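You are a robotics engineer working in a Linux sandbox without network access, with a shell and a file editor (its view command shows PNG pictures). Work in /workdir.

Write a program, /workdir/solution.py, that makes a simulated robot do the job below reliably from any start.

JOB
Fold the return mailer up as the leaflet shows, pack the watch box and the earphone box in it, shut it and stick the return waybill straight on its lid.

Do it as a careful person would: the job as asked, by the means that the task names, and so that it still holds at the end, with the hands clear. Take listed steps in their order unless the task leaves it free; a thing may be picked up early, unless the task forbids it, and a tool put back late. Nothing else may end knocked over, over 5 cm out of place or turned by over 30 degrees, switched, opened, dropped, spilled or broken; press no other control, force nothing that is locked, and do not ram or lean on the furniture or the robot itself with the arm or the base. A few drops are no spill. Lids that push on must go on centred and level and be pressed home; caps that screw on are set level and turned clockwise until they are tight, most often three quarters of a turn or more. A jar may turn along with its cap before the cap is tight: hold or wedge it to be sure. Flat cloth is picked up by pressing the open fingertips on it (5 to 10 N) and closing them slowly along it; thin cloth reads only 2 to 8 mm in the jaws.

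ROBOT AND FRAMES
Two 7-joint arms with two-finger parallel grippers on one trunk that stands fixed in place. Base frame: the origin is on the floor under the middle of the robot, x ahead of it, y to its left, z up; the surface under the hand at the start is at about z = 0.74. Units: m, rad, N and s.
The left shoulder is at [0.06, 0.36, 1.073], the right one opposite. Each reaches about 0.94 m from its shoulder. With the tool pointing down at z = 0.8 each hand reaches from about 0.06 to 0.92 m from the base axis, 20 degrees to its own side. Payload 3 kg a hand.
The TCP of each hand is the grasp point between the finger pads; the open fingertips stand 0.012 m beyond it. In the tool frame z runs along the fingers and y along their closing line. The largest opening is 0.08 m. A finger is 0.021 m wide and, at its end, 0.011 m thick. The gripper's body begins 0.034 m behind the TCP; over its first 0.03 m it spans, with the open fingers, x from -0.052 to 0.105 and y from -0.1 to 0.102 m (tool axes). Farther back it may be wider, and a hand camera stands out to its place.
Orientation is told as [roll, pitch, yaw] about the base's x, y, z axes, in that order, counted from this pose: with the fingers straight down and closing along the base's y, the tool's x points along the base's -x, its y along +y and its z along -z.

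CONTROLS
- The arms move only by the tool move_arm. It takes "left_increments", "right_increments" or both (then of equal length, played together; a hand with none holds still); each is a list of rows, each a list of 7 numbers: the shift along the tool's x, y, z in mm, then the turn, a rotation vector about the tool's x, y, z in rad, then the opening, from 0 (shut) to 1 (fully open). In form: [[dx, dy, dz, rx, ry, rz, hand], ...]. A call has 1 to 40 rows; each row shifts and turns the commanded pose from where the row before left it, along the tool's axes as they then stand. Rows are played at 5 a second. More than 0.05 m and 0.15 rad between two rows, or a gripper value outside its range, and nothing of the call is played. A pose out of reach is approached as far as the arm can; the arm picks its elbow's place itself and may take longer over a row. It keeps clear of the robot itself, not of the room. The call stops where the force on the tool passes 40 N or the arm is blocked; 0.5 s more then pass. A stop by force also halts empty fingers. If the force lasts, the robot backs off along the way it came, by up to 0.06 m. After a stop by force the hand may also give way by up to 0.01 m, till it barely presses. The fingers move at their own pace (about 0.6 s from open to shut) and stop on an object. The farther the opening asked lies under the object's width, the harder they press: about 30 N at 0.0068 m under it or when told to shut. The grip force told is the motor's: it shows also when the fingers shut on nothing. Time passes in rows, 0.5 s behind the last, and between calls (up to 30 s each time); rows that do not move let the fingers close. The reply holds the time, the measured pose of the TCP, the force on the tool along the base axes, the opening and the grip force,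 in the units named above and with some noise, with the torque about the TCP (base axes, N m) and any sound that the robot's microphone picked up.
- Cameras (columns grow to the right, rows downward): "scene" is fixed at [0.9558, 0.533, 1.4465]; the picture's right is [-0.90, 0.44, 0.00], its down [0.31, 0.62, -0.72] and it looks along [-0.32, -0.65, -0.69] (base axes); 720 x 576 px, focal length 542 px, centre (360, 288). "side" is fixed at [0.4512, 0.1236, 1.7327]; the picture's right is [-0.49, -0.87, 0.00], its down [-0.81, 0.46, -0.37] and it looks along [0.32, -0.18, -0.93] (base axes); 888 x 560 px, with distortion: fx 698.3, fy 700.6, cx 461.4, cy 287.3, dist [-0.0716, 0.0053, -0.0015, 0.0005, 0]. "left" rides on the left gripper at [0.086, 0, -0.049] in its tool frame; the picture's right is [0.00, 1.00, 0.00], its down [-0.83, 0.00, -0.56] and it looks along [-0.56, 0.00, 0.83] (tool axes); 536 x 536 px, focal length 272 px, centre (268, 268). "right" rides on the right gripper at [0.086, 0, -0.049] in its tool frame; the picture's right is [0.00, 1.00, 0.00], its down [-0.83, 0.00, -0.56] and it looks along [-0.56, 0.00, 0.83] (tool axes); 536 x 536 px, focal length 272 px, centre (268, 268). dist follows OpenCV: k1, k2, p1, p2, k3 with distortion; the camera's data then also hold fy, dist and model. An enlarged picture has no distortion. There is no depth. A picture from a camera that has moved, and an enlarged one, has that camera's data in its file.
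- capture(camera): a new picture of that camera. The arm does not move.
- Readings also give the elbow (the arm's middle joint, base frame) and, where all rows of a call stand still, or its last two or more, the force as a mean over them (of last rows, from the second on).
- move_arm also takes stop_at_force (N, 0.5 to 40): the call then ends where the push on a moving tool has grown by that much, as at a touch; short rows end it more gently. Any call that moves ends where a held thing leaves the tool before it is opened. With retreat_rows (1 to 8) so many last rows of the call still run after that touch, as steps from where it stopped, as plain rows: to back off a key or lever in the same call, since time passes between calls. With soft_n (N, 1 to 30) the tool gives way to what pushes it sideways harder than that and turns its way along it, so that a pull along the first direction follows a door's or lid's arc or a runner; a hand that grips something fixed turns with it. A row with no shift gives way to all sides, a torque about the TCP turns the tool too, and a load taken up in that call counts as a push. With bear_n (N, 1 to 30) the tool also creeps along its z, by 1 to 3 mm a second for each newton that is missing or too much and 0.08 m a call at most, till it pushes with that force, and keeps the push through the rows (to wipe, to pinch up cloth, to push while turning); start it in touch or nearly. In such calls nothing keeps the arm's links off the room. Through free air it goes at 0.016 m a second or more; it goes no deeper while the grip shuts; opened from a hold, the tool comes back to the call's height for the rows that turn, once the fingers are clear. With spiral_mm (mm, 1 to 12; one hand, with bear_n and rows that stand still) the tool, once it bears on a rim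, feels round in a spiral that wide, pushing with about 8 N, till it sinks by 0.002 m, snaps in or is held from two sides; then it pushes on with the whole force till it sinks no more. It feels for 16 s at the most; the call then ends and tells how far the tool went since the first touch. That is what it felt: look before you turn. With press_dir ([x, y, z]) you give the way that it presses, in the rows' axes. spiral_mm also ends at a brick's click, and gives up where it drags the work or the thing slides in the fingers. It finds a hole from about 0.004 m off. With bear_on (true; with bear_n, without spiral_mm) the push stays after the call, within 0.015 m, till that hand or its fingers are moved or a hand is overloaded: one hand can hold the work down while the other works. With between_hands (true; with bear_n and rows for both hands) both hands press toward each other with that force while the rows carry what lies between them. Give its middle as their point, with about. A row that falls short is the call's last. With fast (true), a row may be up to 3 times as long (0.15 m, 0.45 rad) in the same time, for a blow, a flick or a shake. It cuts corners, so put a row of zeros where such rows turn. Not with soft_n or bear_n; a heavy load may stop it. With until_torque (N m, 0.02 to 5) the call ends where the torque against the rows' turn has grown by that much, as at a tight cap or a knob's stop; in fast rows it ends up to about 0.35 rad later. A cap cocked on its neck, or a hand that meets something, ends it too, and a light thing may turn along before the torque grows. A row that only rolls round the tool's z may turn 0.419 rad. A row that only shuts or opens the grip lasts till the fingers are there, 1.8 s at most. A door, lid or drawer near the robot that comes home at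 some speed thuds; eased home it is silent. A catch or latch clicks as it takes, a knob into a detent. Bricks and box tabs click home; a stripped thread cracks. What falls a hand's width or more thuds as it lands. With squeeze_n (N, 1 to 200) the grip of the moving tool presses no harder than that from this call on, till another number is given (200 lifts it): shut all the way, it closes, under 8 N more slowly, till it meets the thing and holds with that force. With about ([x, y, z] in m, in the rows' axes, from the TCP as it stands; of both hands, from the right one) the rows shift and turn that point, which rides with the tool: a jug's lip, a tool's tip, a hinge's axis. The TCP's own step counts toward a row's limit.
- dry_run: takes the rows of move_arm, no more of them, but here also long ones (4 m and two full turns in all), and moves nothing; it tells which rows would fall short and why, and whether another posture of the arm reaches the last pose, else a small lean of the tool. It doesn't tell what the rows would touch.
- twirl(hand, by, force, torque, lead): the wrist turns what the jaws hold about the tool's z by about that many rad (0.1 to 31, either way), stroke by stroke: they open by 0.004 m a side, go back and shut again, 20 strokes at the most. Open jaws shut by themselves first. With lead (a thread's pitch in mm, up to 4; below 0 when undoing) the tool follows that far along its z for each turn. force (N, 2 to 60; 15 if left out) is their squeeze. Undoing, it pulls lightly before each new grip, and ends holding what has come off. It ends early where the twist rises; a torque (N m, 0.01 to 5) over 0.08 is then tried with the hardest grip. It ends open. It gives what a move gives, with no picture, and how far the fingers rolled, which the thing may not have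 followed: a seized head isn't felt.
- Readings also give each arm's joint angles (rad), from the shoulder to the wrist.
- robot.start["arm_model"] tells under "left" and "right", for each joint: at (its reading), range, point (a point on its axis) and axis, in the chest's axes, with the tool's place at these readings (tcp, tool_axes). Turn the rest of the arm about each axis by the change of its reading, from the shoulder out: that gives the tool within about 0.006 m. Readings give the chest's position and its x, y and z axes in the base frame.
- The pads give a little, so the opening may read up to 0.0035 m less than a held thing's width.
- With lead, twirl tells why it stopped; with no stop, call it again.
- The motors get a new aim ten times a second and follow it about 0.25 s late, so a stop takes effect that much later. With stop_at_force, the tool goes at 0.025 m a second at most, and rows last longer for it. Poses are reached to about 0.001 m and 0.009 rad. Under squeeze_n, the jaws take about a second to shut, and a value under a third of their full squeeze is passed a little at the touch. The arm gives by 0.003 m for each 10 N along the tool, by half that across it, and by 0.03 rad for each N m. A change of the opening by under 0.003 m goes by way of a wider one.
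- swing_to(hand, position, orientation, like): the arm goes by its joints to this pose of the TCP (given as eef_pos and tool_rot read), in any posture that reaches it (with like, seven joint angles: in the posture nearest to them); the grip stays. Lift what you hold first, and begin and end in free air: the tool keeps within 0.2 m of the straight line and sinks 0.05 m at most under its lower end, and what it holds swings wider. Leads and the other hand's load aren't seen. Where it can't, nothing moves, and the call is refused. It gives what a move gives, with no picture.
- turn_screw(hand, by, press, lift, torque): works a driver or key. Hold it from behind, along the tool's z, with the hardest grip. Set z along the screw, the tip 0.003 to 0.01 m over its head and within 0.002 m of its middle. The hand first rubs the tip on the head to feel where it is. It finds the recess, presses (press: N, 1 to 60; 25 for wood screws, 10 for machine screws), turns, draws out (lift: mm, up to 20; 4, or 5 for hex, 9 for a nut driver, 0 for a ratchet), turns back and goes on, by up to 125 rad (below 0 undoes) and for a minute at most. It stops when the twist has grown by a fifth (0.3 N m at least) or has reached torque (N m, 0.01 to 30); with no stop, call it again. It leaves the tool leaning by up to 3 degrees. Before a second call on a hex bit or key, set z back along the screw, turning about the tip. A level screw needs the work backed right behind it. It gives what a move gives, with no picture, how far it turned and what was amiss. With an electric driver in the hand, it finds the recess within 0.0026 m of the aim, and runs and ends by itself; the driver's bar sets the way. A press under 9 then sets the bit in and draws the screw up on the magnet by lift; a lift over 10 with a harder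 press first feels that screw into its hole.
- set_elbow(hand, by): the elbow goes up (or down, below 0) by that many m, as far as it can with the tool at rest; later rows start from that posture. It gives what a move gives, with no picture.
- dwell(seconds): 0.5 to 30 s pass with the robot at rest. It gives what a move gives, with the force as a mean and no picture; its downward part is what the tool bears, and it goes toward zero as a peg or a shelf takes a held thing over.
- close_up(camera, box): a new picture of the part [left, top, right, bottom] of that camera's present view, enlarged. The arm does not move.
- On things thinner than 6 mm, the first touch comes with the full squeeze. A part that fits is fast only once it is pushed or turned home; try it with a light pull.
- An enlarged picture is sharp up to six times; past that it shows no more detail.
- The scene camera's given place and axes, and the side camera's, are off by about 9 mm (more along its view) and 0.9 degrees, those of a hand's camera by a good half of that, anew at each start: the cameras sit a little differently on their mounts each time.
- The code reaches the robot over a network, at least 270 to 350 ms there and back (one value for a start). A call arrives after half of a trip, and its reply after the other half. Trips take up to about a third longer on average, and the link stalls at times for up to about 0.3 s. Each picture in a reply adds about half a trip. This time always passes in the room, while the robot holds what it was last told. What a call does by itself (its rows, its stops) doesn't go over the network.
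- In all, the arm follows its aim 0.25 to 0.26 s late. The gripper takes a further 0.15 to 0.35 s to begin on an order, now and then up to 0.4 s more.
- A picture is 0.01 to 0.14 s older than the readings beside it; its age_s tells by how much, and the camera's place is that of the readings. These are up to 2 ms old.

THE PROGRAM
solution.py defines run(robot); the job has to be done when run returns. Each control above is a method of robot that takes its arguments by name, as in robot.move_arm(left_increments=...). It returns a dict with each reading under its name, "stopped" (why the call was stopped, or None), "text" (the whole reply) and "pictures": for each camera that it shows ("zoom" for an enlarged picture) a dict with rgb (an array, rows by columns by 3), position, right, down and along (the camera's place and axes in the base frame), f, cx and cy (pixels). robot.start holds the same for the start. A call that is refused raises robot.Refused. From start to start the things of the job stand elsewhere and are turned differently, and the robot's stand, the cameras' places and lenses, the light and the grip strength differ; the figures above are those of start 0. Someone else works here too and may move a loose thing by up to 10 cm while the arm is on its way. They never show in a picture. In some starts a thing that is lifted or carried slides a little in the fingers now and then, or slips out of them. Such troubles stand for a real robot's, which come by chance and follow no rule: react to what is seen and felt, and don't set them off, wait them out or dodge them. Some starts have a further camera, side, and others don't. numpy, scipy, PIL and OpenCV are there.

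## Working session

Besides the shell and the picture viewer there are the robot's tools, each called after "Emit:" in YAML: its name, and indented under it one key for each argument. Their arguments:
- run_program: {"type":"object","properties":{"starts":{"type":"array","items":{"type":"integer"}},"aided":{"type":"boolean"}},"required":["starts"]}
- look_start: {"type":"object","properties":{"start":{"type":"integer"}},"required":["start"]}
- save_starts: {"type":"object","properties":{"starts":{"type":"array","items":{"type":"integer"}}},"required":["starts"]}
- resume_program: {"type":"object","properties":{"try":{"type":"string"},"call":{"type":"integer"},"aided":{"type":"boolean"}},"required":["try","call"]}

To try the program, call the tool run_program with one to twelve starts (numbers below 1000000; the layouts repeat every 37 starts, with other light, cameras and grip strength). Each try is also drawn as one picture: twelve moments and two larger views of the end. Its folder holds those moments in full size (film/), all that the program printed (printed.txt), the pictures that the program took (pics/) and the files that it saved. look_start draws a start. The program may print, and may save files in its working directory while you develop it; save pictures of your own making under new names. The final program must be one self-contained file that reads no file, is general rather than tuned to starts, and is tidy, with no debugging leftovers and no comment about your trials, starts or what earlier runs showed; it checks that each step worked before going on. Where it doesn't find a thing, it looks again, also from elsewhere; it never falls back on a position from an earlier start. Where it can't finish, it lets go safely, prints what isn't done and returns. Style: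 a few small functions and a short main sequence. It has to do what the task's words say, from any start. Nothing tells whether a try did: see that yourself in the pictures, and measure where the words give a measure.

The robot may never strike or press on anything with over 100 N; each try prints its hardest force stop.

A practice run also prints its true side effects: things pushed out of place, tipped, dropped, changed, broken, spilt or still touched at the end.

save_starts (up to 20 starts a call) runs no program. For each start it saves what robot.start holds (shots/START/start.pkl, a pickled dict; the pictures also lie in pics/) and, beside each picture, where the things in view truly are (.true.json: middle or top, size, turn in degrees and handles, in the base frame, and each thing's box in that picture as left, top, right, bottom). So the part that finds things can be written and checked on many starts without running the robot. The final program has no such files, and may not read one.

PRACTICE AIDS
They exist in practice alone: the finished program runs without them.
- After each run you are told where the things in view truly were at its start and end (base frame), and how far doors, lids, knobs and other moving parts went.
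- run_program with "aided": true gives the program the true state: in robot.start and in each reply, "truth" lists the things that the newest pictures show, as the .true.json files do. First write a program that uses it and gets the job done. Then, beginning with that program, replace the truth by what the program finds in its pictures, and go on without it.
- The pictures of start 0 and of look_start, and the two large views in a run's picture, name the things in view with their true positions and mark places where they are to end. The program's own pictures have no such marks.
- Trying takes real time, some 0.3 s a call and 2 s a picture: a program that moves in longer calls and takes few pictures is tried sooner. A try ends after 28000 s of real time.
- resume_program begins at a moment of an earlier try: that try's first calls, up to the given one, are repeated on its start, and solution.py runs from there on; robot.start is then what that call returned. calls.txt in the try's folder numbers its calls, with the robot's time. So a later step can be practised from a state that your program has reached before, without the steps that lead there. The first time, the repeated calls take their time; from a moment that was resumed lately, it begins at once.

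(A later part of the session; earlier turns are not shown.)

```bash
cd /workdir; cat src/a_base.py src/b_robot.py
```

```text
import re
from contextlib import suppress
from functools import partial
from itertools import accumulate, product

import cv2
import numpy as np
from scipy.spatial.distance import cdist
from scipy.spatial.transform import Rotation

# Lengths are in mm and angles in degrees unless a name says otherwise.
TABLE = 740.0
LEFT, RIGHT = -1, 1
NAME = {LEFT: 'left', RIGHT: 'right'}
DOWN = np.diag([-1.0, 1.0, -1.0])
X, Y, Z = np.eye(3)
REST = (0.2, -0.1, -0.1, 2.3, 0.2, 0.9, -1.0)
POSE = {'x': 10, 'y': 10, 'yaw': 6}
FEEDER = 75
DEPTH = 470
SLOPE = 55
VANTAGES = ((40, 320, 270, 90, -12), (20, 170, 360, 180, 8), (130, 250, 340, 130, -5))
HAND_OUTLINE = np.array([(x, y, 0) for x in (-25, 25) for y in (-100, -45, 45, 100)] + [(105, -25, 0), (105, 25, 0)])
SIDE_ROOM = np.array([(215, 185), (265, 155), (315, 130), (365, 100), (372, 40), (380, -20), (362, -105), (310, -140), (255, -170), (200, -205)])


class Trouble(Exception):
    """A step did not work out."""


def cos(angle):
    return np.cos(np.radians(angle))


def sin(angle):
    return np.sin(np.radians(angle))


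def wrap(angle):
    return (angle + 180) % 360 - 180


def turn(axis, angle):
    return cv2.Rodrigues(np.asarray(axis, float) * np.radians(angle))[0]


def rotvec(matrix):
    return Rotation.from_matrix(matrix).as_rotvec()


def hand(azimuth, lean=0, tilt=0):
    """Tool axes: camera toward the azimuth, wrist leaning away from it and tilted along the jaws."""
    return turn(Z, azimuth + 180) @ DOWN @ turn(Y, lean) @ turn(X, tilt)


class Frame:
    """A place on the table. With side LEFT, poses written for the right hand come out mirrored."""

    def __init__(self, x, y, yaw, side=RIGHT, z=TABLE, pitch=0):
        self.x, self.y, self.yaw, self.side, self.pitch = x, y, yaw, side, pitch
        self.origin, self.axes = np.array([x, y, z]), turn(Z, yaw) @ turn(X, pitch)

    def on(self, side):
        return self.moved((0, 0, 0), 0, side)

    def moved(self, local, pitch=0, side=None):
        x, y, z = self.point(local)
        return Frame(x, y, self.yaw, side or self.side, z, self.pitch + pitch)

    def point(self, local):
        return self.origin + (np.asarray(local, float) * [self.side, 1, 1]) @ self.axes.T

    def local(self, point):
        return (np.asarray(point, float) - self.origin) @ self.axes * [self.side, 1, 1]

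    def pose(self, local, axes, gap=0, spot=(0, 0, 12), rows=None):
        """The waypoint that puts a spot of the tool at a local point, with the jaws a gap apart."""
        tcp = np.asarray(local, float) - axes @ spot
        axes = np.diag([self.side, 1, 1]) @ axes @ np.diag([1, self.side, 1])
        return self.point(tcp), self.axes @ axes, gap, rows


def shift(first, second):
    """How far apart two places are, counting a degree as 2 mm."""
    return np.hypot(first.x - second.x, first.y - second.y) + 2 * abs(wrap(first.yaw - second.yaw))


def raised(waypoint, by, rows=None):
    return waypoint[0] + by * Z, waypoint[1], waypoint[2], rows


def stay(rows, gap=None):
    return None, None, gap, rows


class Arm:
    """Kinematics of one arm, with balls (x, y, z, radius) that cover its links and the room they need."""
    HAND = np.array([(0, y, -55, 22) for y in range(-80, 81, 20)] + [(0, y, -78, 28) for y in range(-75, 76, 25)]
                    + [(0, 0, -z, r) for z, r in ((125, 47), (160, 50), (200, 56), (245, 58))] + [(0, -62, -125, 32), (0, 62, -125, 32)]
                    + [(-38, 0, -52, 18), (-38, 0, -75, 18), (92, 0, -57, 22), (70, 0, -72, 9), (50, 0, -86, 9)], float)
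    FINGERS = np.array([(0, way * y, z, r) for way in (-1, 1) for y, z, r in ((5, 4, 8), (13, -14, 9), (17, -27, 11))], float)
    FOREARM = np.array([(0, -5, 65), (0, 55, 65), (15, 78, 55), (55, 94, 48), (95, 94, 46), (135, 82, 44), (175, 55, 53), (215, 15, 68), (260, 0, 68)])

    def __init__(self, start, side):
        model, chest = start['arm_model'][NAME[side]], np.array(start['chest axes'])
        origin = np.array(start['chest position']) * 1000
        self.side, self.zero, self.limits = side, np.array(model['at']), np.array(model['range'])
        self.points = np.array(model['point']) @ chest * 1000 + origin
        self.axes = np.array(model['axis']) @ chest
        self.axes /= np.linalg.norm(self.axes, axis=1, keepdims=True)
        self.tcp = np.array(model['tcp']) @ chest * 1000 + origin
        self.tool = Rotation.from_matrix((np.array(model['tool_axes']) @ chest).T).as_matrix()
        self.twists = np.zeros((7, 4, 4))
        self.twists[:, :3] = np.concatenate([np.cross(np.eye(3), self.axes[:, None]), np.cross(self.points, self.axes)[..., None]], axis=2)

    def forward(self, joints):
        """The TCP, the tool's axes, and a point on each joint's axis with that axis."""
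        change = (joints - self.zero)[:, None, None]
        moves = np.array(list(accumulate(np.eye(4) + np.sin(change) * self.twists + (1 - np.cos(change)) * self.twists @ self.twists, np.matmul)))
        spins, shifts = moves[:, :3, :3], moves[:, :3, 3]
        return spins[6] @ self.tcp + shifts[6], spins[6] @ self.tool, (spins @ self.points[..., None])[..., 0] + shifts, (spins @ self.axes[..., None])[..., 0]

    def linearise(self, joints):
        tcp, tool, points, hinges = self.forward(joints)
        (a, b, c), (x, y, z) = hinges.T, (tcp - points).T / 1000
        return tcp, tool, np.array([b * z - c * y, c * x - a * z, a * y - b * x, 0.3 * a, 0.3 * b, 0.3 * c])

    def solve(self, joints, position, axes, rounds=5):
        """The nearest joint angles for a pose, and by how much they miss it."""
        for _ in range(rounds):
            tcp, tool, jacobian = self.linearise(joints)
            error = np.r_[(position - tcp) / 1000, 0.3 * cv2.Rodrigues(axes @ tool.T)[0].ravel()]
            if np.linalg.norm(error) < 3e-4:
                break
            change = jacobian.T @ np.linalg.solve(jacobian @ jacobian.T + 1e-4 * np.eye(6), error)
            joints = np.clip(joints + change * min(1, 0.3 / abs(change).max()), *self.limits.T)
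        return joints, 1000 * np.linalg.norm(error)

    def outward(self, position):
        return (position - self.points[1]) * (1, 1, 0)

    def room(self, joints):
        return np.minimum(joints - self.limits[:, 0], self.limits[:, 1] - joints).min()

    def follow(self, joints, samples):
        """The largest miss along a path, how easy the path is (1 at best) and the arm's balls at each row."""
        miss, ease, balls = 0, 1, []
        for position, axes, gap in samples:
            before, (joints, error) = joints, self.solve(joints, position, axes)
            balls.append(self.balls(joints, gap))
            elbow, miss = balls[-1][-1], max(miss, error)
            ease = min(ease, self.room(joints) / 0.2, (joints[5] + 0.05) / 0.35, (2.1 - abs(joints[[0, 2]]).max()) / 0.5, 1.5 - error / 4,
                       (0.75 - abs(joints - before).max()) / 0.4, (-self.side * elbow[1] - 130) / 90, (elbow[2] - TABLE - 330) / 100)
        return miss, ease, balls

    def sound(self, joints):
        elbow = self.forward(joints)[2][3]
        return self.room(joints) > 0.05 and abs(joints[0]) < 1.8 and elbow[2] > TABLE + 330 and elbow[1] * self.side < -130

    def postures(self, position, axes):
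        """Quite different postures that reach the same pose."""
        seeds = product((-1, 0, 1), (-2.2, -1, 1, 2.2), (-2.5, -0.8, 0.9))
        found = [self.solve(np.array([a, -0.2, -a, 2.3, b, 0.9, c]), position, axes, 40) for a, b, c in seeds]
        return [posture for posture, error in found if error < 1 and self.sound(posture)]

    def swivels(self, joints):
        """Chains of postures that swing the elbow while the hand stays where it is."""
        (position, axes, jacobian), chains = self.linearise(joints), []
        for way in np.outer((-1, 1), np.linalg.svd(jacobian)[2][-1]):
            chain = [joints]
            for _ in range(7):
                free = np.linalg.svd(self.linearise(chain[-1])[2])[2][-1]
                way = free * np.sign(free @ way)
                posture, error = self.solve(chain[-1] + 0.5 * way, position, axes, 10)
                if error > 1 or not self.sound(posture):
                    break
                chain = chain + [posture]
                chains.append(chain)
        return chains

    def balls(self, joints, gap):
        tcp, tool, points, hinges = self.forward(joints)
        local = np.vstack([self.HAND, self.FINGERS + np.sign(self.FINGERS) * (0, gap / 2, 0, 0)])
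        wrist, forearm = points[5], hinges[4] * np.sign(hinges[4] @ (points[5] - points[3]))
        centres = np.vstack([tcp + local[:, :3] @ tool.T, wrist + self.FOREARM[:, :2] @ (-forearm, hinges[5] * self.side),
                             (wrist + tcp - 207 * tool[:, 2]) / 2, points[2], points[3]])
        return np.column_stack([centres, np.concatenate([local[:, 3], self.FOREARM[:, 2], (58, 75, 85)])])


def clearance(first, second):
    """The least distance between the arms, given the balls of each at every row."""
    pairs = [(first[min(row, len(first) - 1)], second[min(row, len(second) - 1)]) for row in range(max(len(first), len(second)))]
    return min((cdist(a[:, :3], b[:, :3]) - a[:, 3:] - b[:, 3]).min() for a, b in pairs)


class Bot:
    """Moves the hands through waypoints (position, axes, gap, rows) given in the base frame."""

    def __init__(self, robot):
        self.robot, self.last, self.clicks = robot, robot.start, 0
        self.arm = {side: Arm(robot.start, side) for side in NAME}
        self.aim = {side: self.pose(side) for side in NAME}
        self.gap = {side: min(80, self.width(side)) for side in NAME}

    def read(self, side, key):
        return np.array(self.last[f'{NAME[side]}_{key}'])

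    def pose(self, side):
        return self.read(side, 'eef_pos') * 1000, Rotation.from_euler('xyz', self.read(side, 'tool_rot')).as_matrix() @ DOWN

    def width(self, side):
        return float(self.read(side, 'grip_width')) * 1000

    def force(self, side):
        mean = f'{NAME[side]}_mean force' in self.last
        return self.read(side, 'mean force' if mean else 'contact_force')

    def samples(self, side, waypoints, step=45, spin=0.14, start=None):
        """One (position, axes, gap) for each row."""
        (position, axes), gap, out = start or self.aim[side], self.gap[side], []
        for to, to_axes, to_gap, rows in waypoints:
            shift = np.zeros(3) if to is None else to - position
            twist = np.zeros(3) if to_axes is None else rotvec(axes.T @ to_axes)
            widen = 0 if to_gap is None else to_gap - gap
            rows = max(rows or 1, int(np.ceil(max(np.linalg.norm(shift) / (48 if rows else step), np.linalg.norm(twist) / spin))))
            for part in np.arange(1, rows + 1) / rows:
                out.append((position + shift * part, axes @ cv2.Rodrigues(twist * part)[0], gap + widen * (part if to is not None else 1)))
            position, axes, gap = out[-1]
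        return out

    def follow(self, side, samples, joints=None):
        joints = self.read(side, 'joint angles') if joints is None else joints
        return self.arm[side].follow(joints, samples or [(*self.pose(side), self.gap[side])])

    def rehearse(self, plan):
        """The largest miss, the ease and the least clearance between the arms."""
        misses, eases, balls = zip(*(self.follow(side, plan.get(side)) for side in NAME))
        return max(misses), min(ease for side, ease in zip(NAME, eases) if side in plan), clearance(*balls)

    def move(self, paths, step=45, spin=0.14, **options):
        plan = {side: self.samples(side, path, step, spin) for side, path in paths.items()}
        miss, _, clear = self.rehearse(plan)
        if miss > 8 or clear < -5:
            raise Trouble('the arms cannot make this move')
        length = max(map(len, plan.values()))
        for first in range(0, length, 40):
            rows = {}
            for side, samples in plan.items():
                rows[NAME[side] + '_increments'] = []
                for row in range(first, min(first + 40, length)):
                    (position, axes), (to, to_axes, gap) = self.aim[side], samples[min(row, len(samples) - 1)]
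                    change = np.r_[(to - position) @ axes, rotvec(axes.T @ to_axes), np.clip(gap / 80, 0, 1)]
                    rows[NAME[side] + '_increments'].append(change.round(7).tolist())
                    self.aim[side], self.gap[side] = (to, to_axes), gap
            self.last = self.robot.move_arm(**rows, **options)
            self.clicks += self.last['text'].count('click')
            if self.last['stopped']:
                self.aim = {side: self.pose(side) for side in NAME}
                lost = re.search(r'row (\d+) \((\w+) hand\): the held thing left', self.last['stopped'])
                if not lost or self.gap[LEFT if lost[2] == NAME[LEFT] else RIGHT] < 5:
                    raise Trouble(self.last['stopped'])
                row = first + int(lost[1]) - 1
                return self.move({side: [(*sample, 1) for sample in samples[min(row, len(samples) - 1):]] for side, samples in plan.items()})
        for side in plan:
            if np.linalg.norm(self.pose(side)[0] - self.aim[side][0]) > 14 + 0.35 * np.linalg.norm(self.force(side)):
                self.aim[side] = self.pose(side)
                raise Trouble('an arm fell short')

    def route(self, side, path, height):
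        """Waypoints up to a height, across and down to the path's start, turning the way that suits the wrist."""
        (position, axes), (to, to_axes, gap, _) = self.aim[side], path[0]
        start, end = (np.r_[p[:2], max(p[2], TABLE + height)] for p in (position, to))
        headings = [np.degrees(np.arctan2(m[1, 0] + m[0, 1], m[0, 0] - m[1, 1])) for m in (axes, to_axes)]
        leans = [rotvec(hand(heading).T @ m) for heading, m in zip(headings, (axes, to_axes))]
        shortest, ways = wrap(headings[1] - headings[0]), []
        for by in [shortest] + [shortest - 360 * np.sign(shortest)] * int(abs(shortest) > 20):
            rows = int(np.ceil(max(np.linalg.norm(end - start) / 45, np.hypot(np.radians(by), np.linalg.norm(leans[1] - leans[0])) / 0.125, 1)))
            across = [(start + (end - start) * part, hand(headings[0] + by * part) @ cv2.Rodrigues(leans[0] + (leans[1] - leans[0]) * part)[0], gap, None)
                      for part in np.arange(1, rows + 1) / rows]
            way = [(start, axes, None, None)] + across + path[:1]
            ways.append((self.follow(side, self.samples(side, way + path[1:]))[1], way))
            if ways[-1][0] > 0:
                break
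        return max(ways, key=lambda way: way[0])[1]

    def arrange(self, paths, enough=0.9):
        """Swing the elbows, with the hands at rest, into postures that suit the paths; tells how well they do."""
        plan = {side: self.samples(side, path) for side, path in paths.items()}
        _, ease, clear = self.rehearse(plan)
        if ease > enough and clear > 15 + 35 * enough:
            return enough
        options = []
        for side in NAME:
            joints = self.read(side, 'joint angles')
            chains = [[joints]] + (self.arm[side].swivels(joints) if side in plan else [])
            options.append([(chain, *self.follow(side, plan.get(side), chain[-1])[1:]) for chain in chains])

        def merit(pair):
            chains, eases, balls = zip(*pair)
            worst = min((clearance(*balls) - 15) / 35, *(ease for side, ease in zip(NAME, eases) if side in plan))
            return worst + 0.1 * sum(eases) - 0.02 * sum(map(len, chains))
        for side, (chain, _, _) in zip(NAME, max(product(*options), key=merit)):
            all(self.swing(side, posture) for posture in chain[1:])
        _, ease, clear = self.rehearse(plan)
        return min(ease, (clear - 15) / 35)

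    def swing(self, side, posture, pose=None):
        """Change the posture by a joint move; tells whether the arm found a way."""
        position, axes = pose or self.aim[side]
        posture = self.arm[side].solve(np.array(posture, float), position, axes, 30)[0]
        try:
            self.last = self.robot.swing_to(hand=NAME[side], position=(position / 1000).tolist(), like=posture.tolist(),
                                            orientation=Rotation.from_matrix(axes @ DOWN).as_euler('xyz').tolist())
        except self.robot.Refused:
            return False
        self.aim[side] = self.pose(side) if self.last['stopped'] else (position, axes)
        return not self.last['stopped']

    def best_posture(self, side, path):
        """The merit of the posture from which a path is easiest, and that posture, high over the path's start."""
        over = np.r_[path[0][0][:2], max(path[0][0][2], TABLE + 260)], path[0][1]
        samples, other, options = self.samples(side, path, start=over), self.follow(-side, None)[2], [(-9, REST, over)]
        for posture in self.arm[side].postures(*over):
            _, ease, balls = self.follow(side, samples, posture)
            options.append((min(ease, (clearance(balls, other) - 15) / 35) - 0.02 * abs(posture - REST).sum(), posture, over))
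        return max(options, key=lambda option: option[0])

    def leap(self, side, path):
        """Get to a path's start by a joint move where the wrist cannot turn there in its stride."""
        position, axes = self.aim[side]
        self.move({side: [(np.r_[position[:2], max(position[2], TABLE + 260)], axes, path[0][2], None)]})
        if not self.swing(side, *self.best_posture(side, path)[1:]):
            raise Trouble('the arm finds no way')
        self.move({side: path[:1]})

    def go(self, paths, height=170):
        """Travel over everything to the starts of the paths; one hand waits for the other where they would meet."""
        routes = {side: self.route(side, path, height) for side, path in paths.items()}
        orders = [routes] + [{**routes, side: [stay(len(self.samples(-side, routes[-side])))] + routes[side]}
                             for side in routes if -side in routes]
        clearances = []
        for order in orders:
            clearances.append(self.rehearse({side: self.samples(side, path) for side, path in order.items()})[2])
            if clearances[-1] > 40:
                break
        order = orders[np.argmax(clearances)]
        if self.arrange(order, 0.4) > -0.3:
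            self.move(order)
        else:
            for side, path in paths.items():
                self.leap(side, path)
        if self.arrange(paths) < -0.3 and len(paths) == 1:
            self.leap(*paths, *paths.values())

    def visit(self, side, path, height=170, **options):
        self.go({side: path}, height)
        self.move({side: path[1:]}, **options)

    def wait(self, seconds):
        self.last = self.robot.dwell(seconds=seconds)
```

```bash
cd /workdir; cat src/c_see.py
```

```text
def slab(outline, low, high):
    return np.array([(x, y, z) for z in (low, high) for x, y in outline], float)


def oblong(length, width):
    return [(length / 2 * a, width / 2 * b) for a, b in ((-1, -1), (1, -1), (1, 1), (-1, 1))]


def rim(corners):
    """Points along a polygon's sides."""
    corners = np.asarray(corners, float)
    return np.vstack([corners + (np.roll(corners, 1, axis=0) - corners) * part for part in (0, 0.25, 0.5, 0.75)])


def blank():
    """The mailer's panels as name: (parent, a point on the crease, its axis, slab). A side's names carry the side."""
    def whole(half):
        return slab(half + [(-x, y) for x, y in half[::-1]], -1.5, 1.5)
    panels = {'base': (None, 0 * X, X, whole([(103.3, -61.5), (103.3, 61.5)])),
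              'front': ('base', -61.5 * Y, -X, whole([(100, -124.4), (100, -61.5)])),
              'back': ('base', 61.5 * Y, X, whole([(100, 61.5), (100, 124.4)])),
              'lid': ('back', 124.4 * Y, X, whole([(92, 124.4), (92, 244.5)])),
              'tuck': ('lid', 244.5 * Y, X, whole([(87.5, 244.5), (87.5, 280), (81, 295), (66, 302)]))}
    ear = [(100, 64.5), (153, 64.5), (157, 68.5), (157, 106.5), (132, 120), (100, 122.5)]
    for side, (name, parent, outline) in product(NAME, (
            ('back ear', 'back', ear), ('front ear', 'front', [(x, -y) for x, y in ear]),
            ('wing', 'lid', [(92, 127), (110, 133), (128, 151), (146, 177.5), (146, 218.5), (92, 238)]),
            ('outer', 'base', [(103.3, -63.5), (166.3, -63.5), (166.3, 63.5), (103.3, 63.5)]),
            ('top', 'outer', [(166.3, -59.3), (173.1, -59.3), (173.1, 59.3), (166.3, 59.3)]),
            ('inner', 'top', [(173.1, -59.3), (234, -56.3), (234, 56.3), (173.1, 59.3)]))):
        solid = slab([(side * x, y) for x, y in outline], -1.5, 1.5)
        panels[name, side] = (parent if parent in panels else (parent, side), side * outline[0][0] * X, -side * Y, solid)
    return panels


class Thing:
    """Something to be found in pictures: its colour, its shape and its state (x, y, yaw and more)."""

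    def __init__(self, name, colour, size=(0, 0, 0), **state):
        self.name, self.colour, self.size, self.state = name, colour, size, state

    @property
    def frame(self):
        return Frame(self.state['x'], self.state['y'], self.state['yaw'])

    def parts(self, state):
        axes = turn(X, state.get('pitch', 0)) @ turn(Z, state.get('spin', 0))
        return [slab(oblong(*self.size[:2]), 0, self.size[2]) @ axes.T + state.get('z', 0) * Z]

    def solids(self, state=None):
        state = state or self.state
        frame = Frame(state['x'], state['y'], state['yaw'])
        return [frame.point(part) for part in self.parts(state)]

    def probes(self):
        """Points that should show the thing's colour (weight over 0) and points that should not."""
        top = self.parts(self.state)[0][4:]
        edge = np.vstack([top, (top + np.roll(top, 1, axis=0)) / 2]) - top.mean(0)
        points = np.vstack([edge * 0.4, edge * 0.8, edge + 14 * np.sign(edge.round())]) + top.mean(0)
        return points, np.repeat([0.5, 0.5, -1], 8) / 16

    def distance(self, points):
        """How far the nearest of some points lies outside the thing, seen from above."""
        beyond = abs(self.frame.local(points)[..., :2]) - np.array(self.size[:2]) / 2
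        return (np.linalg.norm(beyond.clip(0), axis=-1) + beyond.max(-1).clip(None, 0)).min(-1)

    def put(self, frame):
        self.state.update(x=frame.x, y=frame.y, yaw=frame.yaw)


class Mailer(Thing):
    PANELS = blank()

    def parts(self, state):
        placed = {None: (np.eye(3), 1.5 * Z)}
        for name, (parent, crease, axis, _) in self.PANELS.items():
            (axes, origin), fold = placed[parent], turn(axis, state.get(name, 0))
            placed[name] = axes @ fold, origin + axes @ (crease - fold @ crease)
        return [placed[name][1] + panel[3] @ placed[name][0].T for name, panel in self.PANELS.items()]

    def probes(self):
        parts = self.parts(self.state)
        inside = np.vstack([(part.mean(0) + part[:len(part) // 2]) / 2 for part in parts])
        grid = np.array(list(product(range(-270, 271, 30), range(-160, 341, 30), [0])), float)
        hulls = [cv2.convexHull(part[:, :2].astype(np.float32)) for part in parts]
        ring = np.array([point for point in grid if -40 < max(cv2.pointPolygonTest(hull, point[:2], True) for hull in hulls) < -10])
        return np.vstack([inside, ring]), np.r_[np.full(len(inside), 0.5 / len(inside)), np.full(len(ring), -0.5 / len(ring))]

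    def outline(self):
        """Points along the edges that are low enough to touch things on the table."""
        points = np.vstack([rim(part[:len(part) // 2]) for part in self.parts(self.state)])
        return np.unique(points[points[:, 2] < 80].round(), axis=0)


def table_colour(rgb):
    """The green of the table as a camera renders it, as logarithms."""
    light = np.log(cv2.GaussianBlur(rgb, (0, 0), 2) + 3.0).reshape(-1, 3)
    green = (light[:, 1] - light[:, 0] > 0.07) & (light[:, 1] - light[:, 2] > -0.02) & (light[:, 1] > 3.8)
    return np.median(light[green], axis=0)


class View:
    """A picture with its camera's place. The mount holds the camera's errors: a shift in mm, a turn in degrees."""

    def __init__(self, camera, picture, table, mount, balls):
        rgb = picture['rgb']
        if 'dist' in picture:
            lens, plain = (np.array([[picture['f'], 0, picture['cx']], [0, picture[fy], picture['cy']], [0, 0, 1]]) for fy in ('fy', 'f'))
            rgb = cv2.undistort(rgb, lens, np.array(picture['dist']), None, plain)
        self.camera, self.mount, self.shape = camera, mount, rgb.shape[:2]
        self.position = np.array(picture['position']) * 1000
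        self.axes = np.array([picture[key] for key in ('right', 'down', 'along')]).T
        self.focal, self.centre = picture['f'], np.array([picture['cx'], picture['cy']]) - 0.5
        light = np.log(cv2.GaussianBlur(rgb.astype(np.float32), (0, 0), 1) + 3) - table
        red, blue, bright = light[..., 0] - light[..., 1], light[..., 2] - light[..., 1], light[..., 1]
        clear = ~self.hidden(balls)
        grey = (np.hypot(red - 0.16, blue - 0.12) < 0.08) & clear
        self.masks = {'table': (np.hypot(red, blue) < 0.09) & (bright > -0.9),
                      'card': (red - blue > 0.35) & (red < 0.7) & (blue < -0.05) & (bright > -0.8),
                      'blue': (blue - red > 0.25) & (blue > 0.25) & (bright > -1.3),
                      'white': grey & (bright > -0.1), 'dark': clear & (bright < -0.3)}

    def hidden(self, balls):
        """Where the arms are in the picture."""
        canvas = np.zeros(self.shape, np.uint8)
        for (*_, radius), local, pixel in zip(balls, self.local(balls[:, :3]), self.project(balls[:, :3])):
            if local[2] > radius + 15:
                cv2.circle(canvas, pixel.astype(int), int(self.focal * (radius + 6) / local[2]), 1, -1)
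        return canvas > 0

    def local(self, points, mount=None):
        mount = self.mount if mount is None else mount
        return ((points - self.position) @ self.axes - mount[:3]) @ turn(mount[3:], 1)

    def project(self, points, mount=None):
        local = self.local(points, mount)
        return self.focal * local[..., :2] / np.maximum(local[..., 2:], 10) + self.centre

    def evidence(self, colour):
        """1 where a colour shows, -1 where what should lie around it shows, 0 where something else does."""
        own, *others = (self.masks[name].astype(np.uint8) for name in colour)
        own = cv2.morphologyEx(own, cv2.MORPH_CLOSE, np.ones((5, 5)))
        return np.where(own, 1, -np.max(others, axis=0).astype(np.float32)).astype(np.float32)

    def sample(self, image, points):
        return cv2.remap(image, self.project(points).astype(np.float32), None, cv2.INTER_LINEAR)

    def cover(self, solids, mount=None):
        """How much of each cell of 4 x 4 pixels the solids fill."""
        canvas = np.zeros((self.shape[0] // 4 * 8, self.shape[1] // 4 * 8), np.uint8)
        pixels = ((self.project(np.vstack(solids), mount) * 2 + 0.5) * 16).round().astype(np.int32)
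        for corners in np.split(pixels, np.cumsum([len(solid) for solid in solids[:-1]], dtype=int)):
            cv2.fillConvexPoly(canvas, cv2.convexHull(corners), 255, shift=4)
        return cv2.resize(canvas, None, fx=1 / 8, fy=1 / 8, interpolation=cv2.INTER_AREA).astype(np.float32) / 255

    def cells(self, colour):
        """For each cell, how much of it tells anything and how much of it shows the colour."""
        evidence = self.evidence(colour)[:self.shape[0] // 4 * 4, :self.shape[1] // 4 * 4]
        known = cv2.morphologyEx(abs(evidence), cv2.MORPH_CLOSE, np.ones((5, 5)))
        return [cv2.resize(image, None, fx=1 / 4, fy=1 / 4, interpolation=cv2.INTER_AREA) for image in (known, (known + evidence) / 2)]


class Match:
    """Compares a thing's outline with some pictures, and changes its state to suit them."""

    def __init__(self, views, thing):
        self.thing, points = thing, np.vstack(thing.solids()) if 'x' in thing.state else None
        self.views = [view for view in views if points is None or view.local(points)[:, 2].min() > 20]
        self.cells = [view.cells(thing.colour) for view in self.views]

    def misfit(self, changes, blur=1):
        state, rows = {**self.thing.state, **changes}, []
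        solids = self.thing.solids(state)
        for view, (known, shown) in zip(self.views, self.cells):
            mount = np.array([state.get((view.camera, index), view.mount[index]) for index in range(6)])
            rows.append(cv2.GaussianBlur(known * view.cover(solids, mount) - shown, (0, 0), blur).ravel())
        return np.concatenate(rows)

    def cost(self, changes):
        return (self.misfit(changes) ** 2).sum()

    def agreement(self):
        """The share of the outline's inside that shows the thing's colour."""
        covers = [view.cover(self.thing.solids()) for view in self.views]
        known, shown = np.sum([[(cover * image).sum() for image in cells] for cover, cells in zip(covers, self.cells)], axis=0)
        return shown / (known + 3)

    def search(self, centre, reach, yaws, step=12):
        """The best place for the thing on a grid."""
        points, weights = self.thing.probes()
        grid = np.array([(x, y, TABLE) for x, y in product(*(c + np.arange(-r, r + 1, step) for c, r in zip(centre, reach)))])
        images = [cv2.GaussianBlur(view.evidence(self.thing.colour), (0, 0), 3) for view in self.views]
        scores = np.array([np.sum([view.sample(image, grid[:, None] + points @ turn(Z, yaw).T) @ weights
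                                   for view, image in zip(self.views, images)], axis=0) for yaw in yaws])
        row, column = np.unravel_index(scores.argmax(), scores.shape)
        return {'x': grid[column, 0], 'y': grid[column, 1], 'yaw': float(yaws[row])}

    def settle(self, reach, turns, step=12):
        """Move the thing to the best place around its last one."""
        place = self.thing.frame
        found = self.search((place.x, place.y), reach, place.yaw + np.array(turns), step)
        if self.cost(found) < self.cost({}):
            self.thing.state.update(found)
        self.fit(POSE, (4, 2.5, 1.5))

    def scan(self, fold):
        """Try a fold at all angles; it stays at the expected one unless the pictures speak against that."""
        expected = self.thing.state[fold]
        self.thing.state[fold] = min(np.arange(expected % 10, 130, 10), key=lambda angle: self.cost({fold: angle}) + ((angle - expected) / 25) ** 2)

    def fit(self, spreads, blurs=(2.5, 1.5, 1)):
        """Gauss-Newton steps on the entries of the state that have a spread."""
        def residual(values):
            return np.r_[self.misfit(dict(zip(spreads, values)), blur), 0.7 * (values - first) / spread]
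        spread = np.array(list(spreads.values()), float)
        values = first = np.array([self.thing.state.get(key, 0) for key in spreads], float)
        for blur in np.repeat(blurs, 2):
            steps = np.diag(spread / 10 * blur)
            jacobian = np.array([residual(values + step) - residual(values - step) for step in steps]) / 2
            values = values - np.clip(np.linalg.solve(jacobian @ jacobian.T, jacobian @ residual(values)), -8, 8) @ steps
        self.thing.state.update(zip(spreads, values))


def table_edge(views, y):
    """The x of the table's near edge, from cameras that are over the table."""
    xs = np.arange(230.0, 640)
    grid = np.stack(np.broadcast_arrays(xs[:, None], y + np.arange(-600.0, 400, 15), TABLE), axis=-1)
    steps = 0
    for view in views:
        table, off = (view.sample(mask.astype(np.float32), grid) for mask in (view.masks['table'], ~view.masks['table'] & ~view.masks['card']))
        steps = steps + (np.roll(off, 3, axis=0) * np.roll(table, -3, axis=0)).sum(1)
    return xs[cv2.GaussianBlur(steps[5:-5], (0, 0), 2).argmax() + 5]


class Eyes:
    """All the cameras that this start has."""

    def __init__(self, bot):
        self.bot, pictures = bot, bot.robot.start['pictures']
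        self.tables = {camera: table_colour(picture['rgb']) for camera, picture in pictures.items()}
        self.mounts = {camera: np.zeros(6) for camera in pictures}
        self.views, self.moment = [self.view(camera, picture) for camera, picture in pictures.items()], bot.last

    def view(self, camera, picture):
        balls = np.vstack([self.bot.follow(side, None)[2][0] for side in NAME])
        return View(camera, picture, self.tables[camera], self.mounts[camera], balls)

    def look(self):
        """New pictures, unless the robot has done nothing since the last ones."""
        if self.moment is not self.bot.last:
            self.views = [self.view(camera, self.bot.robot.capture(camera=camera)['pictures'][camera]) for camera in self.mounts]
            self.moment = self.bot.last
        return self.views

    def calibrate(self, looks, mailer):
        """The flat blank serves as a target for finding how each camera sits on its mount; tells whether the looks agree."""
        spreads = {(camera, index): (4 if index < 3 else 0.6) * (1 if camera in NAME.values() else 2)
                   for camera in self.mounts for index in range(6)}
        Match(sum(looks, []), mailer).fit({**POSE, **spreads}, (4, 2.5, 1.5, 1))
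        for camera, index in spreads:
            self.mounts[camera][index] = mailer.state.pop((camera, index))
        place = mailer.frame
        Match(looks[-1], mailer).fit(POSE)
        return shift(place, mailer.frame) < 3

    def track(self, thing, folds=()):
        """Find a thing in the newest pictures, with the angles of its folds; tells whether it is there."""
        before, match = dict(thing.state), Match(self.views, thing)
        thing.state.update(folds)
        for reach, turns, step in (((132, 132), range(-40, 41, 10), 12), ((330, 600), range(-90, 90, 15), 15)):
            match.settle(reach, turns, step)
            if match.cost(before) < match.cost({}):
                thing.state.update(before)
            spreads = {**POSE, **{key: 10 for key in thing.state if key in Mailer.PANELS}}
            if folds:
                match.fit({key: spread for key, spread in spreads.items() if key not in folds}, (1.5,))
            for fold in folds:
                match.scan(fold)
            match.fit({**spreads, **dict.fromkeys(folds, 10)})
            if match.agreement() > 0.6:
                return True
            thing.state.update(before)
        return False

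    def moved(self, thing):
        """Whether new pictures show a thing away from where it was."""
        before, place = dict(thing.state), thing.frame
        Match(self.look(), thing).settle((132, 132), range(-40, 41, 10))
        distance = shift(place, thing.frame)
        thing.state.update(before)
        return distance > 12
```

```bash
cd /workdir; cat src/d_job.py src/e_fold.py
```

```text
class Job:
    """What is known of the things, and the frame by which a hand holds the mailer, if one does."""

    def __init__(self, robot):
        self.bot = Bot(robot)
        self.eyes = Eyes(self.bot)
        self.mailer = Mailer('mailer', ('card', 'table'))
        self.waybill = Thing('waybill', ('white', 'dark', 'table'), (60, 102, 0), z=FEEDER)
        self.boxes = [Thing('earphone box', ('white', 'table'), (85, 52, 18)), Thing('watch box', ('blue', 'table'), (125, 50, 19))]
        self.edge = self.held = None


def park(job, vantage=VANTAGES[0]):
    """Take the free hands to where their cameras see the mailer."""
    bot, frame, (ahead, out, height, azimuth, lean) = job.bot, job.mailer.frame, vantage
    poses = {side: (np.array([np.clip(frame.x + ahead, 520, 640), frame.y - side * out, TABLE + height]), hand(-side * azimuth, lean), 80, None)
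             for side in NAME if not job.held or job.held.side != side}
    paths = {side: [pose] for side, pose in poses.items() if np.linalg.norm(pose[0] - bot.aim[side][0]) > 25}
    if paths:
        bot.go(paths, 270)
    for side in paths:
        rest = bot.arm[side].solve(np.array(REST), *bot.aim[side], 30)[0]
        if abs(bot.read(side, 'joint angles') - rest).max() > 0.6:
            bot.swing(side, rest)


def find(job, thing, folds=()):
    """Where a thing is now; if it doesn't show, look from elsewhere."""
    for vantage in VANTAGES:
        park(job, vantage)
        job.eyes.look()
        if job.eyes.track(thing, folds):
            return thing.frame
    raise Trouble(f'the {thing.name} is nowhere to be seen')


def approach(job, thing, paths, height):
    """Go to the starts of the paths and make sure that the thing is still where they expect it."""
    job.bot.go(paths, height)
    if job.eyes.moved(thing):
        raise Trouble(f'the {thing.name} has been moved')


def survey(job):
    """Find the blank, calibrate the cameras on it, then find the table's edge and the other things."""
    eyes, mailer, looks = job.eyes, job.mailer, []
    mailer.state = Match(eyes.views, mailer).search((560, 0), (240, 330), np.arange(-180, 180, 10), 15)
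    for vantage in VANTAGES[1::-1]:
        park(job, vantage)
        looks.append(eyes.look())
    if not eyes.track(mailer) or not eyes.calibrate(looks, mailer):
        raise Trouble('the blank does not show in one place')
    job.edge = table_edge([view for view in eyes.views if view.camera in NAME.values()], mailer.frame.y)
    for thing in job.boxes + [job.waybill]:
        thing.state.update(Match(sum(looks, []), thing).search((640, mailer.frame.y), (320, 560), np.arange(-180, 0, 15)))
        find(job, thing)


def crowding(job, points):
    """A cost for each set of points, by how near it comes to the feeder, the boxes and the back of the table."""
    feeder = Thing('feeder', (), (120, 150, FEEDER))
    feeder.put(job.waybill.frame.moved((0, 20, 0)))
    cost = 5 * (20 - feeder.distance(points)).clip(0) + 5 * (points[..., 0].max(-1) - job.edge - DEPTH).clip(0)
    return cost + sum((12 - box.distance(points)).clip(0) for box in job.boxes if not box.state.get('z'))


def find_way(job, x, span, room=((0, 0),)):
    """The least crowded way for the mailer to a square place at x, with y in a span and some room about it."""
    start, outline = find(job, job.mailer), job.mailer.outline()
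    for thing in job.boxes + [job.waybill]:
        job.eyes.track(thing)
    grid = np.array([(x + ahead, y, TABLE) for ahead in range(-90, 201, 10) for y in range(-240, 241, 10) if x + ahead > job.edge + 50])
    twist = wrap(-90 - start.yaw)
    yaws = start.yaw + np.linspace(0, twist, 7 + int(abs(twist) / 12))[1:]
    costs, steps, choices = cdist([start.origin], grid, 'sqeuclidean') / 300, cdist(grid, grid, 'sqeuclidean') / 300, []
    for yaw in yaws:
        choices.append(costs.argmin(0))
        total = costs.min(0) + crowding(job, grid[:, None] + outline @ turn(Z, yaw).T) + (grid[:, 0] + 170 * abs(cos(yaw)) - 740).clip(0)
        costs = total[:, None] + steps
    total += crowding(job, grid[:, None] + slab(room, 0, 0) @ turn(Z, -90).T)
    total += 30 * (abs(grid[:, 0] - x) + abs(grid[:, 1] - grid[:, 1].clip(*span))) + 40 * ((grid[:, 1] - np.mean(span)) / np.ptp(span)) ** 2
    cells = [total.argmin()]
    for choice in choices[:0:-1]:
        cells.insert(0, choice[cells[0]])
    return [start] + [Frame(*grid[cell, :2], yaw) for cell, yaw in zip(cells, yaws)]


def nearer_hand(frame):
    return LEFT if frame.y > 0 else RIGHT


def hold_front(frame, angle, lift=0, rows=None, gap=0, tool=None):
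    """The pose whose jaws lie about the front wall when that stands at an angle."""
    point = [82, -61.5 - 51 * cos(angle), 1.5 + 51 * sin(angle) + lift]
    return frame.pose(point, turn(X, 90 - (tool or angle)) @ hand(0, -12), gap, (0, 0, 0), rows)


def hold(job, side, ahead=(), inset=0):
    """Have the front wall in a hand's jaws. It is taken anew if it has shifted in them, or if the arm's posture doesn't suit the path ahead."""
    bot = job.bot
    if job.held and (job.held.side != side or bot.follow(side, bot.samples(side, ahead))[1] < 0.1
                     or shift(job.held, find(job, job.mailer).on(side).moved((-inset, 0, 0))) > 10):
        let_go(job)
    if not job.held:
        frame, angle = find(job, job.mailer).on(side).moved((-inset, 0, 0)), job.mailer.state['front']
        steep = np.clip(angle + 14, 62, 89)
        around = hold_front(frame, angle, -1, 5, 60, steep)
        over = raised(around, 45)
        path = [(over[0] - 45 * frame.axes[:, 1], *over[1:]), over, around, hold_front(frame, angle, -1, 2, 30, steep),
                hold_front(frame, steep, rows=4), stay(3), hold_front(frame, 89, 1, 4), hold_front(frame, 89)]
        approach(job, job.mailer, {side: path + list(ahead)}, 150)
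        bot.move({side: path})
        job.held, job.mailer.state['front'] = frame, 89
    if not 1.2 < bot.width(side) < 5:
        raise Trouble('the front wall is not in the jaws')


def carry(job, side, way, ahead=(), angle=89):
    """Draw the mailer by its front wall along a way, unless it is about at the way's end."""
    path = [hold_front(place.on(side), angle, 2) for place in way[1:]] + [hold_front(way[-1].on(side), angle)]
    if shift(way[0], way[-1]) > 16 or angle != 89:
        hold(job, side, path + list(ahead))
        job.bot.move({side: path}, step=18)
        job.held, job.mailer.state['front'] = way[-1].on(side), angle
        job.mailer.put(job.held)


def let_go(job):
    if job.held:
        side, job.held = job.held.side, None
        position = job.bot.aim[side][0]
        job.bot.move({side: [stay(3, 50), (position + 35 * Z, None, None, None), (position + 60 * Z - 45 * X, None, None, None)]})


def back_off(job):
    """Open the hands and draw each back along its own fingers; a lifted mailer is set down first."""
    bot, held, job.held = job.bot, job.held, None
    for side in (-held.side, held.side) if held else NAME:
        with suppress(Trouble):
            if held and side == held.side and bot.width(side) > 1.2:
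                bot.move({side: [hold_front(held, 80, 3)]}, step=15)
        position, axes = bot.aim[side]
        with suppress(Trouble):
            if position[2] < TABLE + 255:
                bot.move({side: [stay(3, min(80, bot.width(side) + 25)), (position - 80 * axes[:, 2], None, None, 6)]})


def press_down(frame, x, y, axes, gap=80):
    """Waypoints from over the card till the fingertips press on it."""
    spot = (-10 * np.sign(axes[2, 0]), 0, 12)
    return [frame.pose((x, y, z), axes, gap, spot, rows) for z, rows in ((40, None), (10, 3), (-4, 10))] + [stay(2)]


def slide_blank(job, way):
    """Cage the flat blank between two fingers, in opposite corners of its side flaps, and slide it along a way."""
    def finger(diagonal, side, place, out, z, rows=None):
        facing = Frame(place.x, place.y, place.yaw + 180 * (sin(way[len(way) // 2].yaw) > 0), side)
        return facing.pose((173 + 0.7 * out, -side * diagonal * (74 + out), z), hand(-90 + 35 * side * diagonal, 0, -5), 80, (0, -45, 12), rows)

    def cost(diagonal):
        poses = [(side, *finger(diagonal, side, place, 5, 0)[:2]) for side in NAME for place in way]
        return max(crowding(job, position + HAND_OUTLINE @ axes.T) + 20 * max(np.linalg.norm(job.bot.arm[side].outward(position)) - 750, 0)
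                   for side, position, axes in poses) - diagonal * np.clip(way[-1].yaw - way[0].yaw, -20, 20)
    at, rows = partial(finger, min((1, -1), key=cost)), [int(shift(*pair) / 6) + 1 for pair in zip(way, way[1:])]
    down = {side: [at(side, way[0], *step) for step in ((10, 45), (10, 20), (10, 0.8, 8), (0, 0.8, 3))] for side in NAME}
    along = {side: [at(side, place, 0, 0.8, count) for place, count in zip(way[1:], rows)]
             + [at(side, way[-1], 10, z, 3) for z in (2, 100)] for side in NAME}
    approach(job, job.mailer, {side: down[side] + along[side] for side in NAME}, 150)
    job.bot.move(down)
    job.bot.move(along)
    job.mailer.put(way[-1])


def bring_to_edge(job):
    """Slide the blank till it lies square, with its front wall jutting out over the table's edge."""
    for _ in range(6):
        way = find_way(job, job.edge + 90, (-130, 90), job.mailer.outline()[:, :2] + (0, np.clip(435 - job.edge, 0, 70)))
        frame = way[0]
        if max(job.edge + 65, 368) < frame.x < job.edge + 101 and abs(wrap(frame.yaw + 90)) < 6 and abs(frame.y - way[-1].y) < 25:
            return frame
        slide_blank(job, [place for place in way if abs(place.yaw - frame.yaw) < 52])
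    raise Trouble('the blank does not get to the edge')


def raise_front_wall(job):
    """Lift the jutting wall with a finger while the other hand holds the base down."""
    frame = bring_to_edge(job)
    side = -nearer_hand(frame)

    def finger(point, rows=None):
        return frame.on(side).pose(point, hand(90, 30), 0, (10, 0, 12), rows)

    def under(angle, rows=None):
        edge = np.array([60, -61.5 - 63 * cos(angle) - 1.5 * sin(angle), 1.5 + 63 * sin(angle) - 1.5 * cos(angle)])
        slope = max(angle, 60)
        return finger(edge + 18 * np.array([0, cos(slope), -sin(slope)]), rows)
    press = press_down(frame.on(-side), 60, 22, hand(-90, 30))
    reach = [finger((60, -140, 90)), finger((60, -137, 30)), finger((60, -134, 0), 3), under(-6, 5)]
    lift = [under(angle) for angle in range(0, 101, 5)] + [stay(4)] + [under(angle) for angle in range(85, 30, -10)]
    approach(job, job.mailer, {-side: press, side: reach + lift}, 150)
    job.bot.move({-side: press, side: reach})
    job.bot.move({side: lift + [finger((60, -135, 35)), reach[0]]})
    job.bot.move({-side: [raised(press[0], 60)]})


def raise_back_wall(job):
    """Draw the blank back on the table. One hand pins the back wall while the other swings the base up."""
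    bot, way = job.bot, find_way(job, np.clip(525, job.edge + 75, job.edge + 160), (-130, 80))
    side = -nearer_hand(way[-1])
    place = way[-1].on(side)

    def swung(angle):
        position, axes, gap, _ = hold_front(place, 80 + 0.38 * angle, 123 * sin(angle) + 2)
        return position + place.axes @ Y * (123 - 123 * cos(angle)), axes, gap, None
    up, down = [swung(angle) for angle in range(4, 89, 4)] + [stay(3)], [swung(angle) for angle in range(82, 9, -8)]
    bend = [hold_front(place, 82, 12), hold_front(place, 82, 0, 5, 4.5), stay(3, 0)] + [hold_front(place, angle) for angle in range(90, 126, 7)] + [stay(15), hold_front(place, 80)]
    carry(job, side, way, up + down + bend, 80)
    pin = press_down(place.on(-side), 90, 104, hand(90, -22, 15), 0)
    approach(job, job.mailer, {-side: pin}, 150)
    bot.move({-side: pin})
    NOTE(bot, 'pinned')
    bot.move({side: up + down[:5]})
    bot.move({-side: [raised(pin[0], -20, 3), raised(pin[0], 160)]})
    bot.move({side: down[5:] + bend})


def work_way(job, side):
    """The way to a place where the hands reach, and have room for, one side of the mailer."""
    x = np.clip(525 if side == LEFT else 545, job.edge + 75, job.edge + 210)
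    return find_way(job, x, (-80 if x > 520 else -50, 80) if side == LEFT else (-100, 90 + 1.5 * (x - 495)), SIDE_ROOM * (side == RIGHT))


def overbend_back_wall(job):
    """Card keeps a good half of a bend, so the back wall is pressed far over to make it stand upright."""
    carry(job, job.held.side if job.held else RIGHT, work_way(job, LEFT))
    let_go(job)
    bot, frame, start = job.bot, find(job, job.mailer, {'front': 68}), job.mailer.state['back']

    def behind(angle, reach=218, off=0, rows=None):
        point = (35, 61.5 + reach * cos(angle) + off * sin(angle), 1.5 + reach * sin(angle) - off * cos(angle))
        lean = np.interp(angle, (40, 110, 132, 150), (-22, 5, 40, 36))
        return frame.pose(point, hand(-90, lean), 0, (10, 0, 12), rows)
    press = press_down(frame.on(LEFT), 200, 0, hand(0, -5))
    over = [raised(behind(start - 5, 262), 90), behind(start - 5, 262), behind(start - 3, 238), behind(start + 3, 226)]
    over += [behind(angle) for angle in np.linspace(start + 8, 125, 18)]
    flat = [behind(angle, reach, 2, 3) for angle, reach in ((131, 190), (135, 150), (139, 110), (142, 80), (146, 58))]
    away = [behind(146, 58, 2, 2), behind(138, 60, 6), behind(125, 120, 15), behind(110, 200, 15), behind(100, 230, 15), behind(80, 290)]
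    approach(job, job.mailer, {LEFT: press, RIGHT: over + flat + away}, 230)
    bot.move({LEFT: press})
    bot.move({RIGHT: over + flat})
    bot.move({RIGHT: [behind(160, 54, 2, 6), stay(3)]})
    NOTE(bot, 'flat')
    bot.wait(4)
    bot.move({RIGHT: away})
    bot.move({LEFT: [raised(press[0], 130)]})


def lifting(frame, side):
    """How the other hand lifts the mailer for work on one side. Till the first side is locked the base sags, so the hand leans back."""
    return [hold_front(frame.on(-side), *step) for step in (((70, 0), (58, 100)) if side == LEFT else ((89, 130),))]


def fold_ears(job, side):
    """Hook the back ear from under the wing, then push both ears in with the back of a finger."""
    way = work_way(job, side)
    carry(job, -side, way, lifting(way[-1], side))
    hold(job, -side, lifting(job.mailer.frame, side))
    bot, frame = job.bot, find(job, job.mailer).on(side)

    def around(angle, reach, off):
        return np.array([100 + reach * cos(angle) + off * sin(angle), 61.5 - reach * sin(angle) + off * cos(angle), 0])

    def front(angle, out=0):
        return frame.pose(around(angle, 42, 11) * [1, -1, 1] + (out, 0, 38), hand(-90, -10, -10), 80, (0, 45, 12))

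    def hook(angle, out=0, back=6):
        azimuth, lean, tilt, gap, reach = (np.interp(angle, (-35, 0, 90), values) for values in (
            (255, 215, 145), (35, 52, 46), (-5, 3, 15), (80, 80, 51), (50, 50, 40)))
        return frame.pose(around(angle, reach, 3) + (out, back, 45), hand(azimuth, lean, tilt), gap, (0, gap / 2, 8))

    def back(angle, out=0):
        sunk, azimuth = (np.interp(angle, (60, 150), values) for values in ((0, 6), (-74, -86)))
        return frame.pose(around(angle, 42, 11) + (out, sunk, 37), hand(azimuth, -28), 80, (0, 45, 12))

    bot.visit(side, [raised(hook(-35, 45, 14), 50), hook(-35, 20, 14), hook(-35, 0, 14)] + [hook(angle) for angle in range(-30, 91, 10)]
              + [stay(4)] + [hook(angle) for angle in range(75, 20, -15)] + [hook(25, 30), raised(hook(25, 75, -60), 60)], 90)
    NOTE(bot, 'hooked')
    bot.visit(side, [raised(front(-22), 50)] + [front(angle) for angle in range(-22, 159, 10)] + [stay(8)]
              + [front(angle) for angle in range(145, 60, -10)] + [front(60, 45)], 100)
    bot.visit(side, [raised(back(25, 45), 35), back(25, 30)] + [back(angle) for angle in range(25, 156, 10)] + [stay(8)]
              + [back(angle) for angle in range(145, 60, -10)] + [back(60, 35), raised(back(70, 110), 55)], 60)


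def raise_side_wall(job, side):
    """The other hand lifts the mailer by its front wall so that a finger gets under the side flap."""
    hold(job, -side, lifting(job.mailer.frame, side))
    bot, frame = job.bot, find(job, job.mailer).on(side)

    def under(angle, out=0, up=0, rows=None):
        slope = max(angle, 42)
        edge = np.array([103.3 + 130 * cos(angle) + 1.5 * sin(angle), -5, 1.5 + 130 * sin(angle) - 1.5 * cos(angle)])
        axes = hand(180 - 25 * max(angle - 30, 0) / 60, 48)
        return frame.pose(edge - 20 * np.array([cos(slope), 0, sin(slope)]) + (out, 0, up), axes, 0, (10, 0, 12), rows)
    if side == LEFT:
        reach = [under(28, 60), under(28, 15, rows=5)]
        lower = [(66, 50, under(28, rows=4)), (74, 0, under(28, rows=8)), (89, 0, under(32, rows=4))]
    else:
        reach = [under(0, 50, 110), under(0, 0, 112, 5)]
        lower = [(89, 120 * (1 - angle / 48), under(angle, 0, 120 * (1 - angle / 48), 3)) for angle in range(0, 49, 12)]
    fold = [under(angle) for angle in range(36 if side == LEFT else 52, 95, 4)] + [stay(4)]
    fold += [under(angle) for angle in range(85, 35, -9)] + [under(40, 35, 20)]
    bot.go({side: reach + fold}, 100)
    bot.move({-side: lifting(job.held, side) + [stay(2)]}, step=14)
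    bot.move({side: reach})
    bot.move({-side: [hold_front(job.held, angle, up, pose[3]) for angle, up, pose in lower], side: [pose for *_, pose in lower]})
    NOTE(bot, 'on finger')
    bot.move({side: fold})


def nudge_back_wall(job, frame, angle=89):
    """Jolts let the back wall sink open: set it upright again."""
    def behind(angle, reach=222, rows=None):
        point = (62, 63 + reach * cos(angle), 1.5 + reach * sin(angle))
        return frame.pose(point, hand(-90, 0, -15), 0, (10, 0, 12), rows)
    job.bot.visit(frame.side, [behind(58, 300), behind(58), behind(72, rows=4), behind(angle, rows=12), stay(3),
                               behind(angle - 8, rows=6), behind(angle - 10, 290)], 285)
    NOTE(job.bot, 'nudged')


def roll_side_wall(job, side):
    """One finger wraps the flap over and down, the other backs the outer wall."""
    hold(job, -side)
    bot, frame, state = job.bot, find(job, job.mailer).on(side), job.mailer.state
    if side == LEFT:
        nudge_back_wall(job, frame)

    def finger(x, z, gap, tilt, rows=None):
        return frame.pose((x, -4, z), hand(-90, -6, tilt), gap, (0, gap / 2, 12), rows)
    upright = [finger(x, z, 10, -22) for x, z in ((250, 100), (246, 74), (226, 58))]
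    upright += [finger(116 + 108 * cos(angle), 1.5 + 108 * sin(angle), np.interp(angle, (48, 72), (10, 45)), -20) for angle in range(30, 91, 6)]
    over = [finger(x, z, 45, tilt, 2) for x, z, tilt in ((104, 108, -17), (92, 104, -20), (80, 98, -23), (72, 88, -25), (67, 76, -25))]
    curled = [finger(*step, 4) for step in ((150, 120, 80, -42), (112, 92, 80, -42), (92, 97, 72, -42), (76, 92, 60, -38), (67, 76, 45, -25))]
    down = [finger(x, z, gap, tilt, 3) for x, z, gap, tilt in (
        (66, 64, 45, -22), (67, 52, 42, -16), (73, 40, 35, -10), (82, 32, 26, -6), (89, 30, 18, -3))]
    bot.clicks = 0
    bot.visit(side, (curled if state.get(('inner', side), 0) > 35 else upright + over) + [stay(2)] + down + [stay(2)], 110)
    state.update({('top', side): 36, ('inner', side): 71})
    NOTE(bot, 'down')
    seat_tabs(bot, frame)


def seat_tabs(bot, frame):
    """With the fingers astride the double wall, press on it with the palm till both its tabs click into the base."""
    def astride(z, gap, rows=None, x=100, y=-4):
        return frame.pose((x, y, z), hand(-90), gap, rows=rows)
    bot.move({frame.side: [astride(36, 8.5, 6, 99), stay(3), astride(19, 8.5, 6), stay(2)]})
    for x, y, gap in ((100, -4, 8.5), (101.5, -4, 8.5), (98.5, -4, 8.5), (100, -8, 5), (100, 0, 8.5), (100, -4, 11.5)):
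        height = frame.local(bot.pose(frame.side)[0])[2] - 12
        NOTE(bot, f'pressed {height:.1f} {bot.clicks}')
        if bot.clicks < 2:
            bot.move({frame.side: [astride(height - 8, gap, 4, x, y), stay(3)]})
        else:
            break
    bot.move({frame.side: [astride(26, 8.5, 3), stay(3, 30), astride(30, 30, 3), astride(110, 30)]})
    if bot.clicks < 2:
        raise Trouble('the tabs have not clicked')
```

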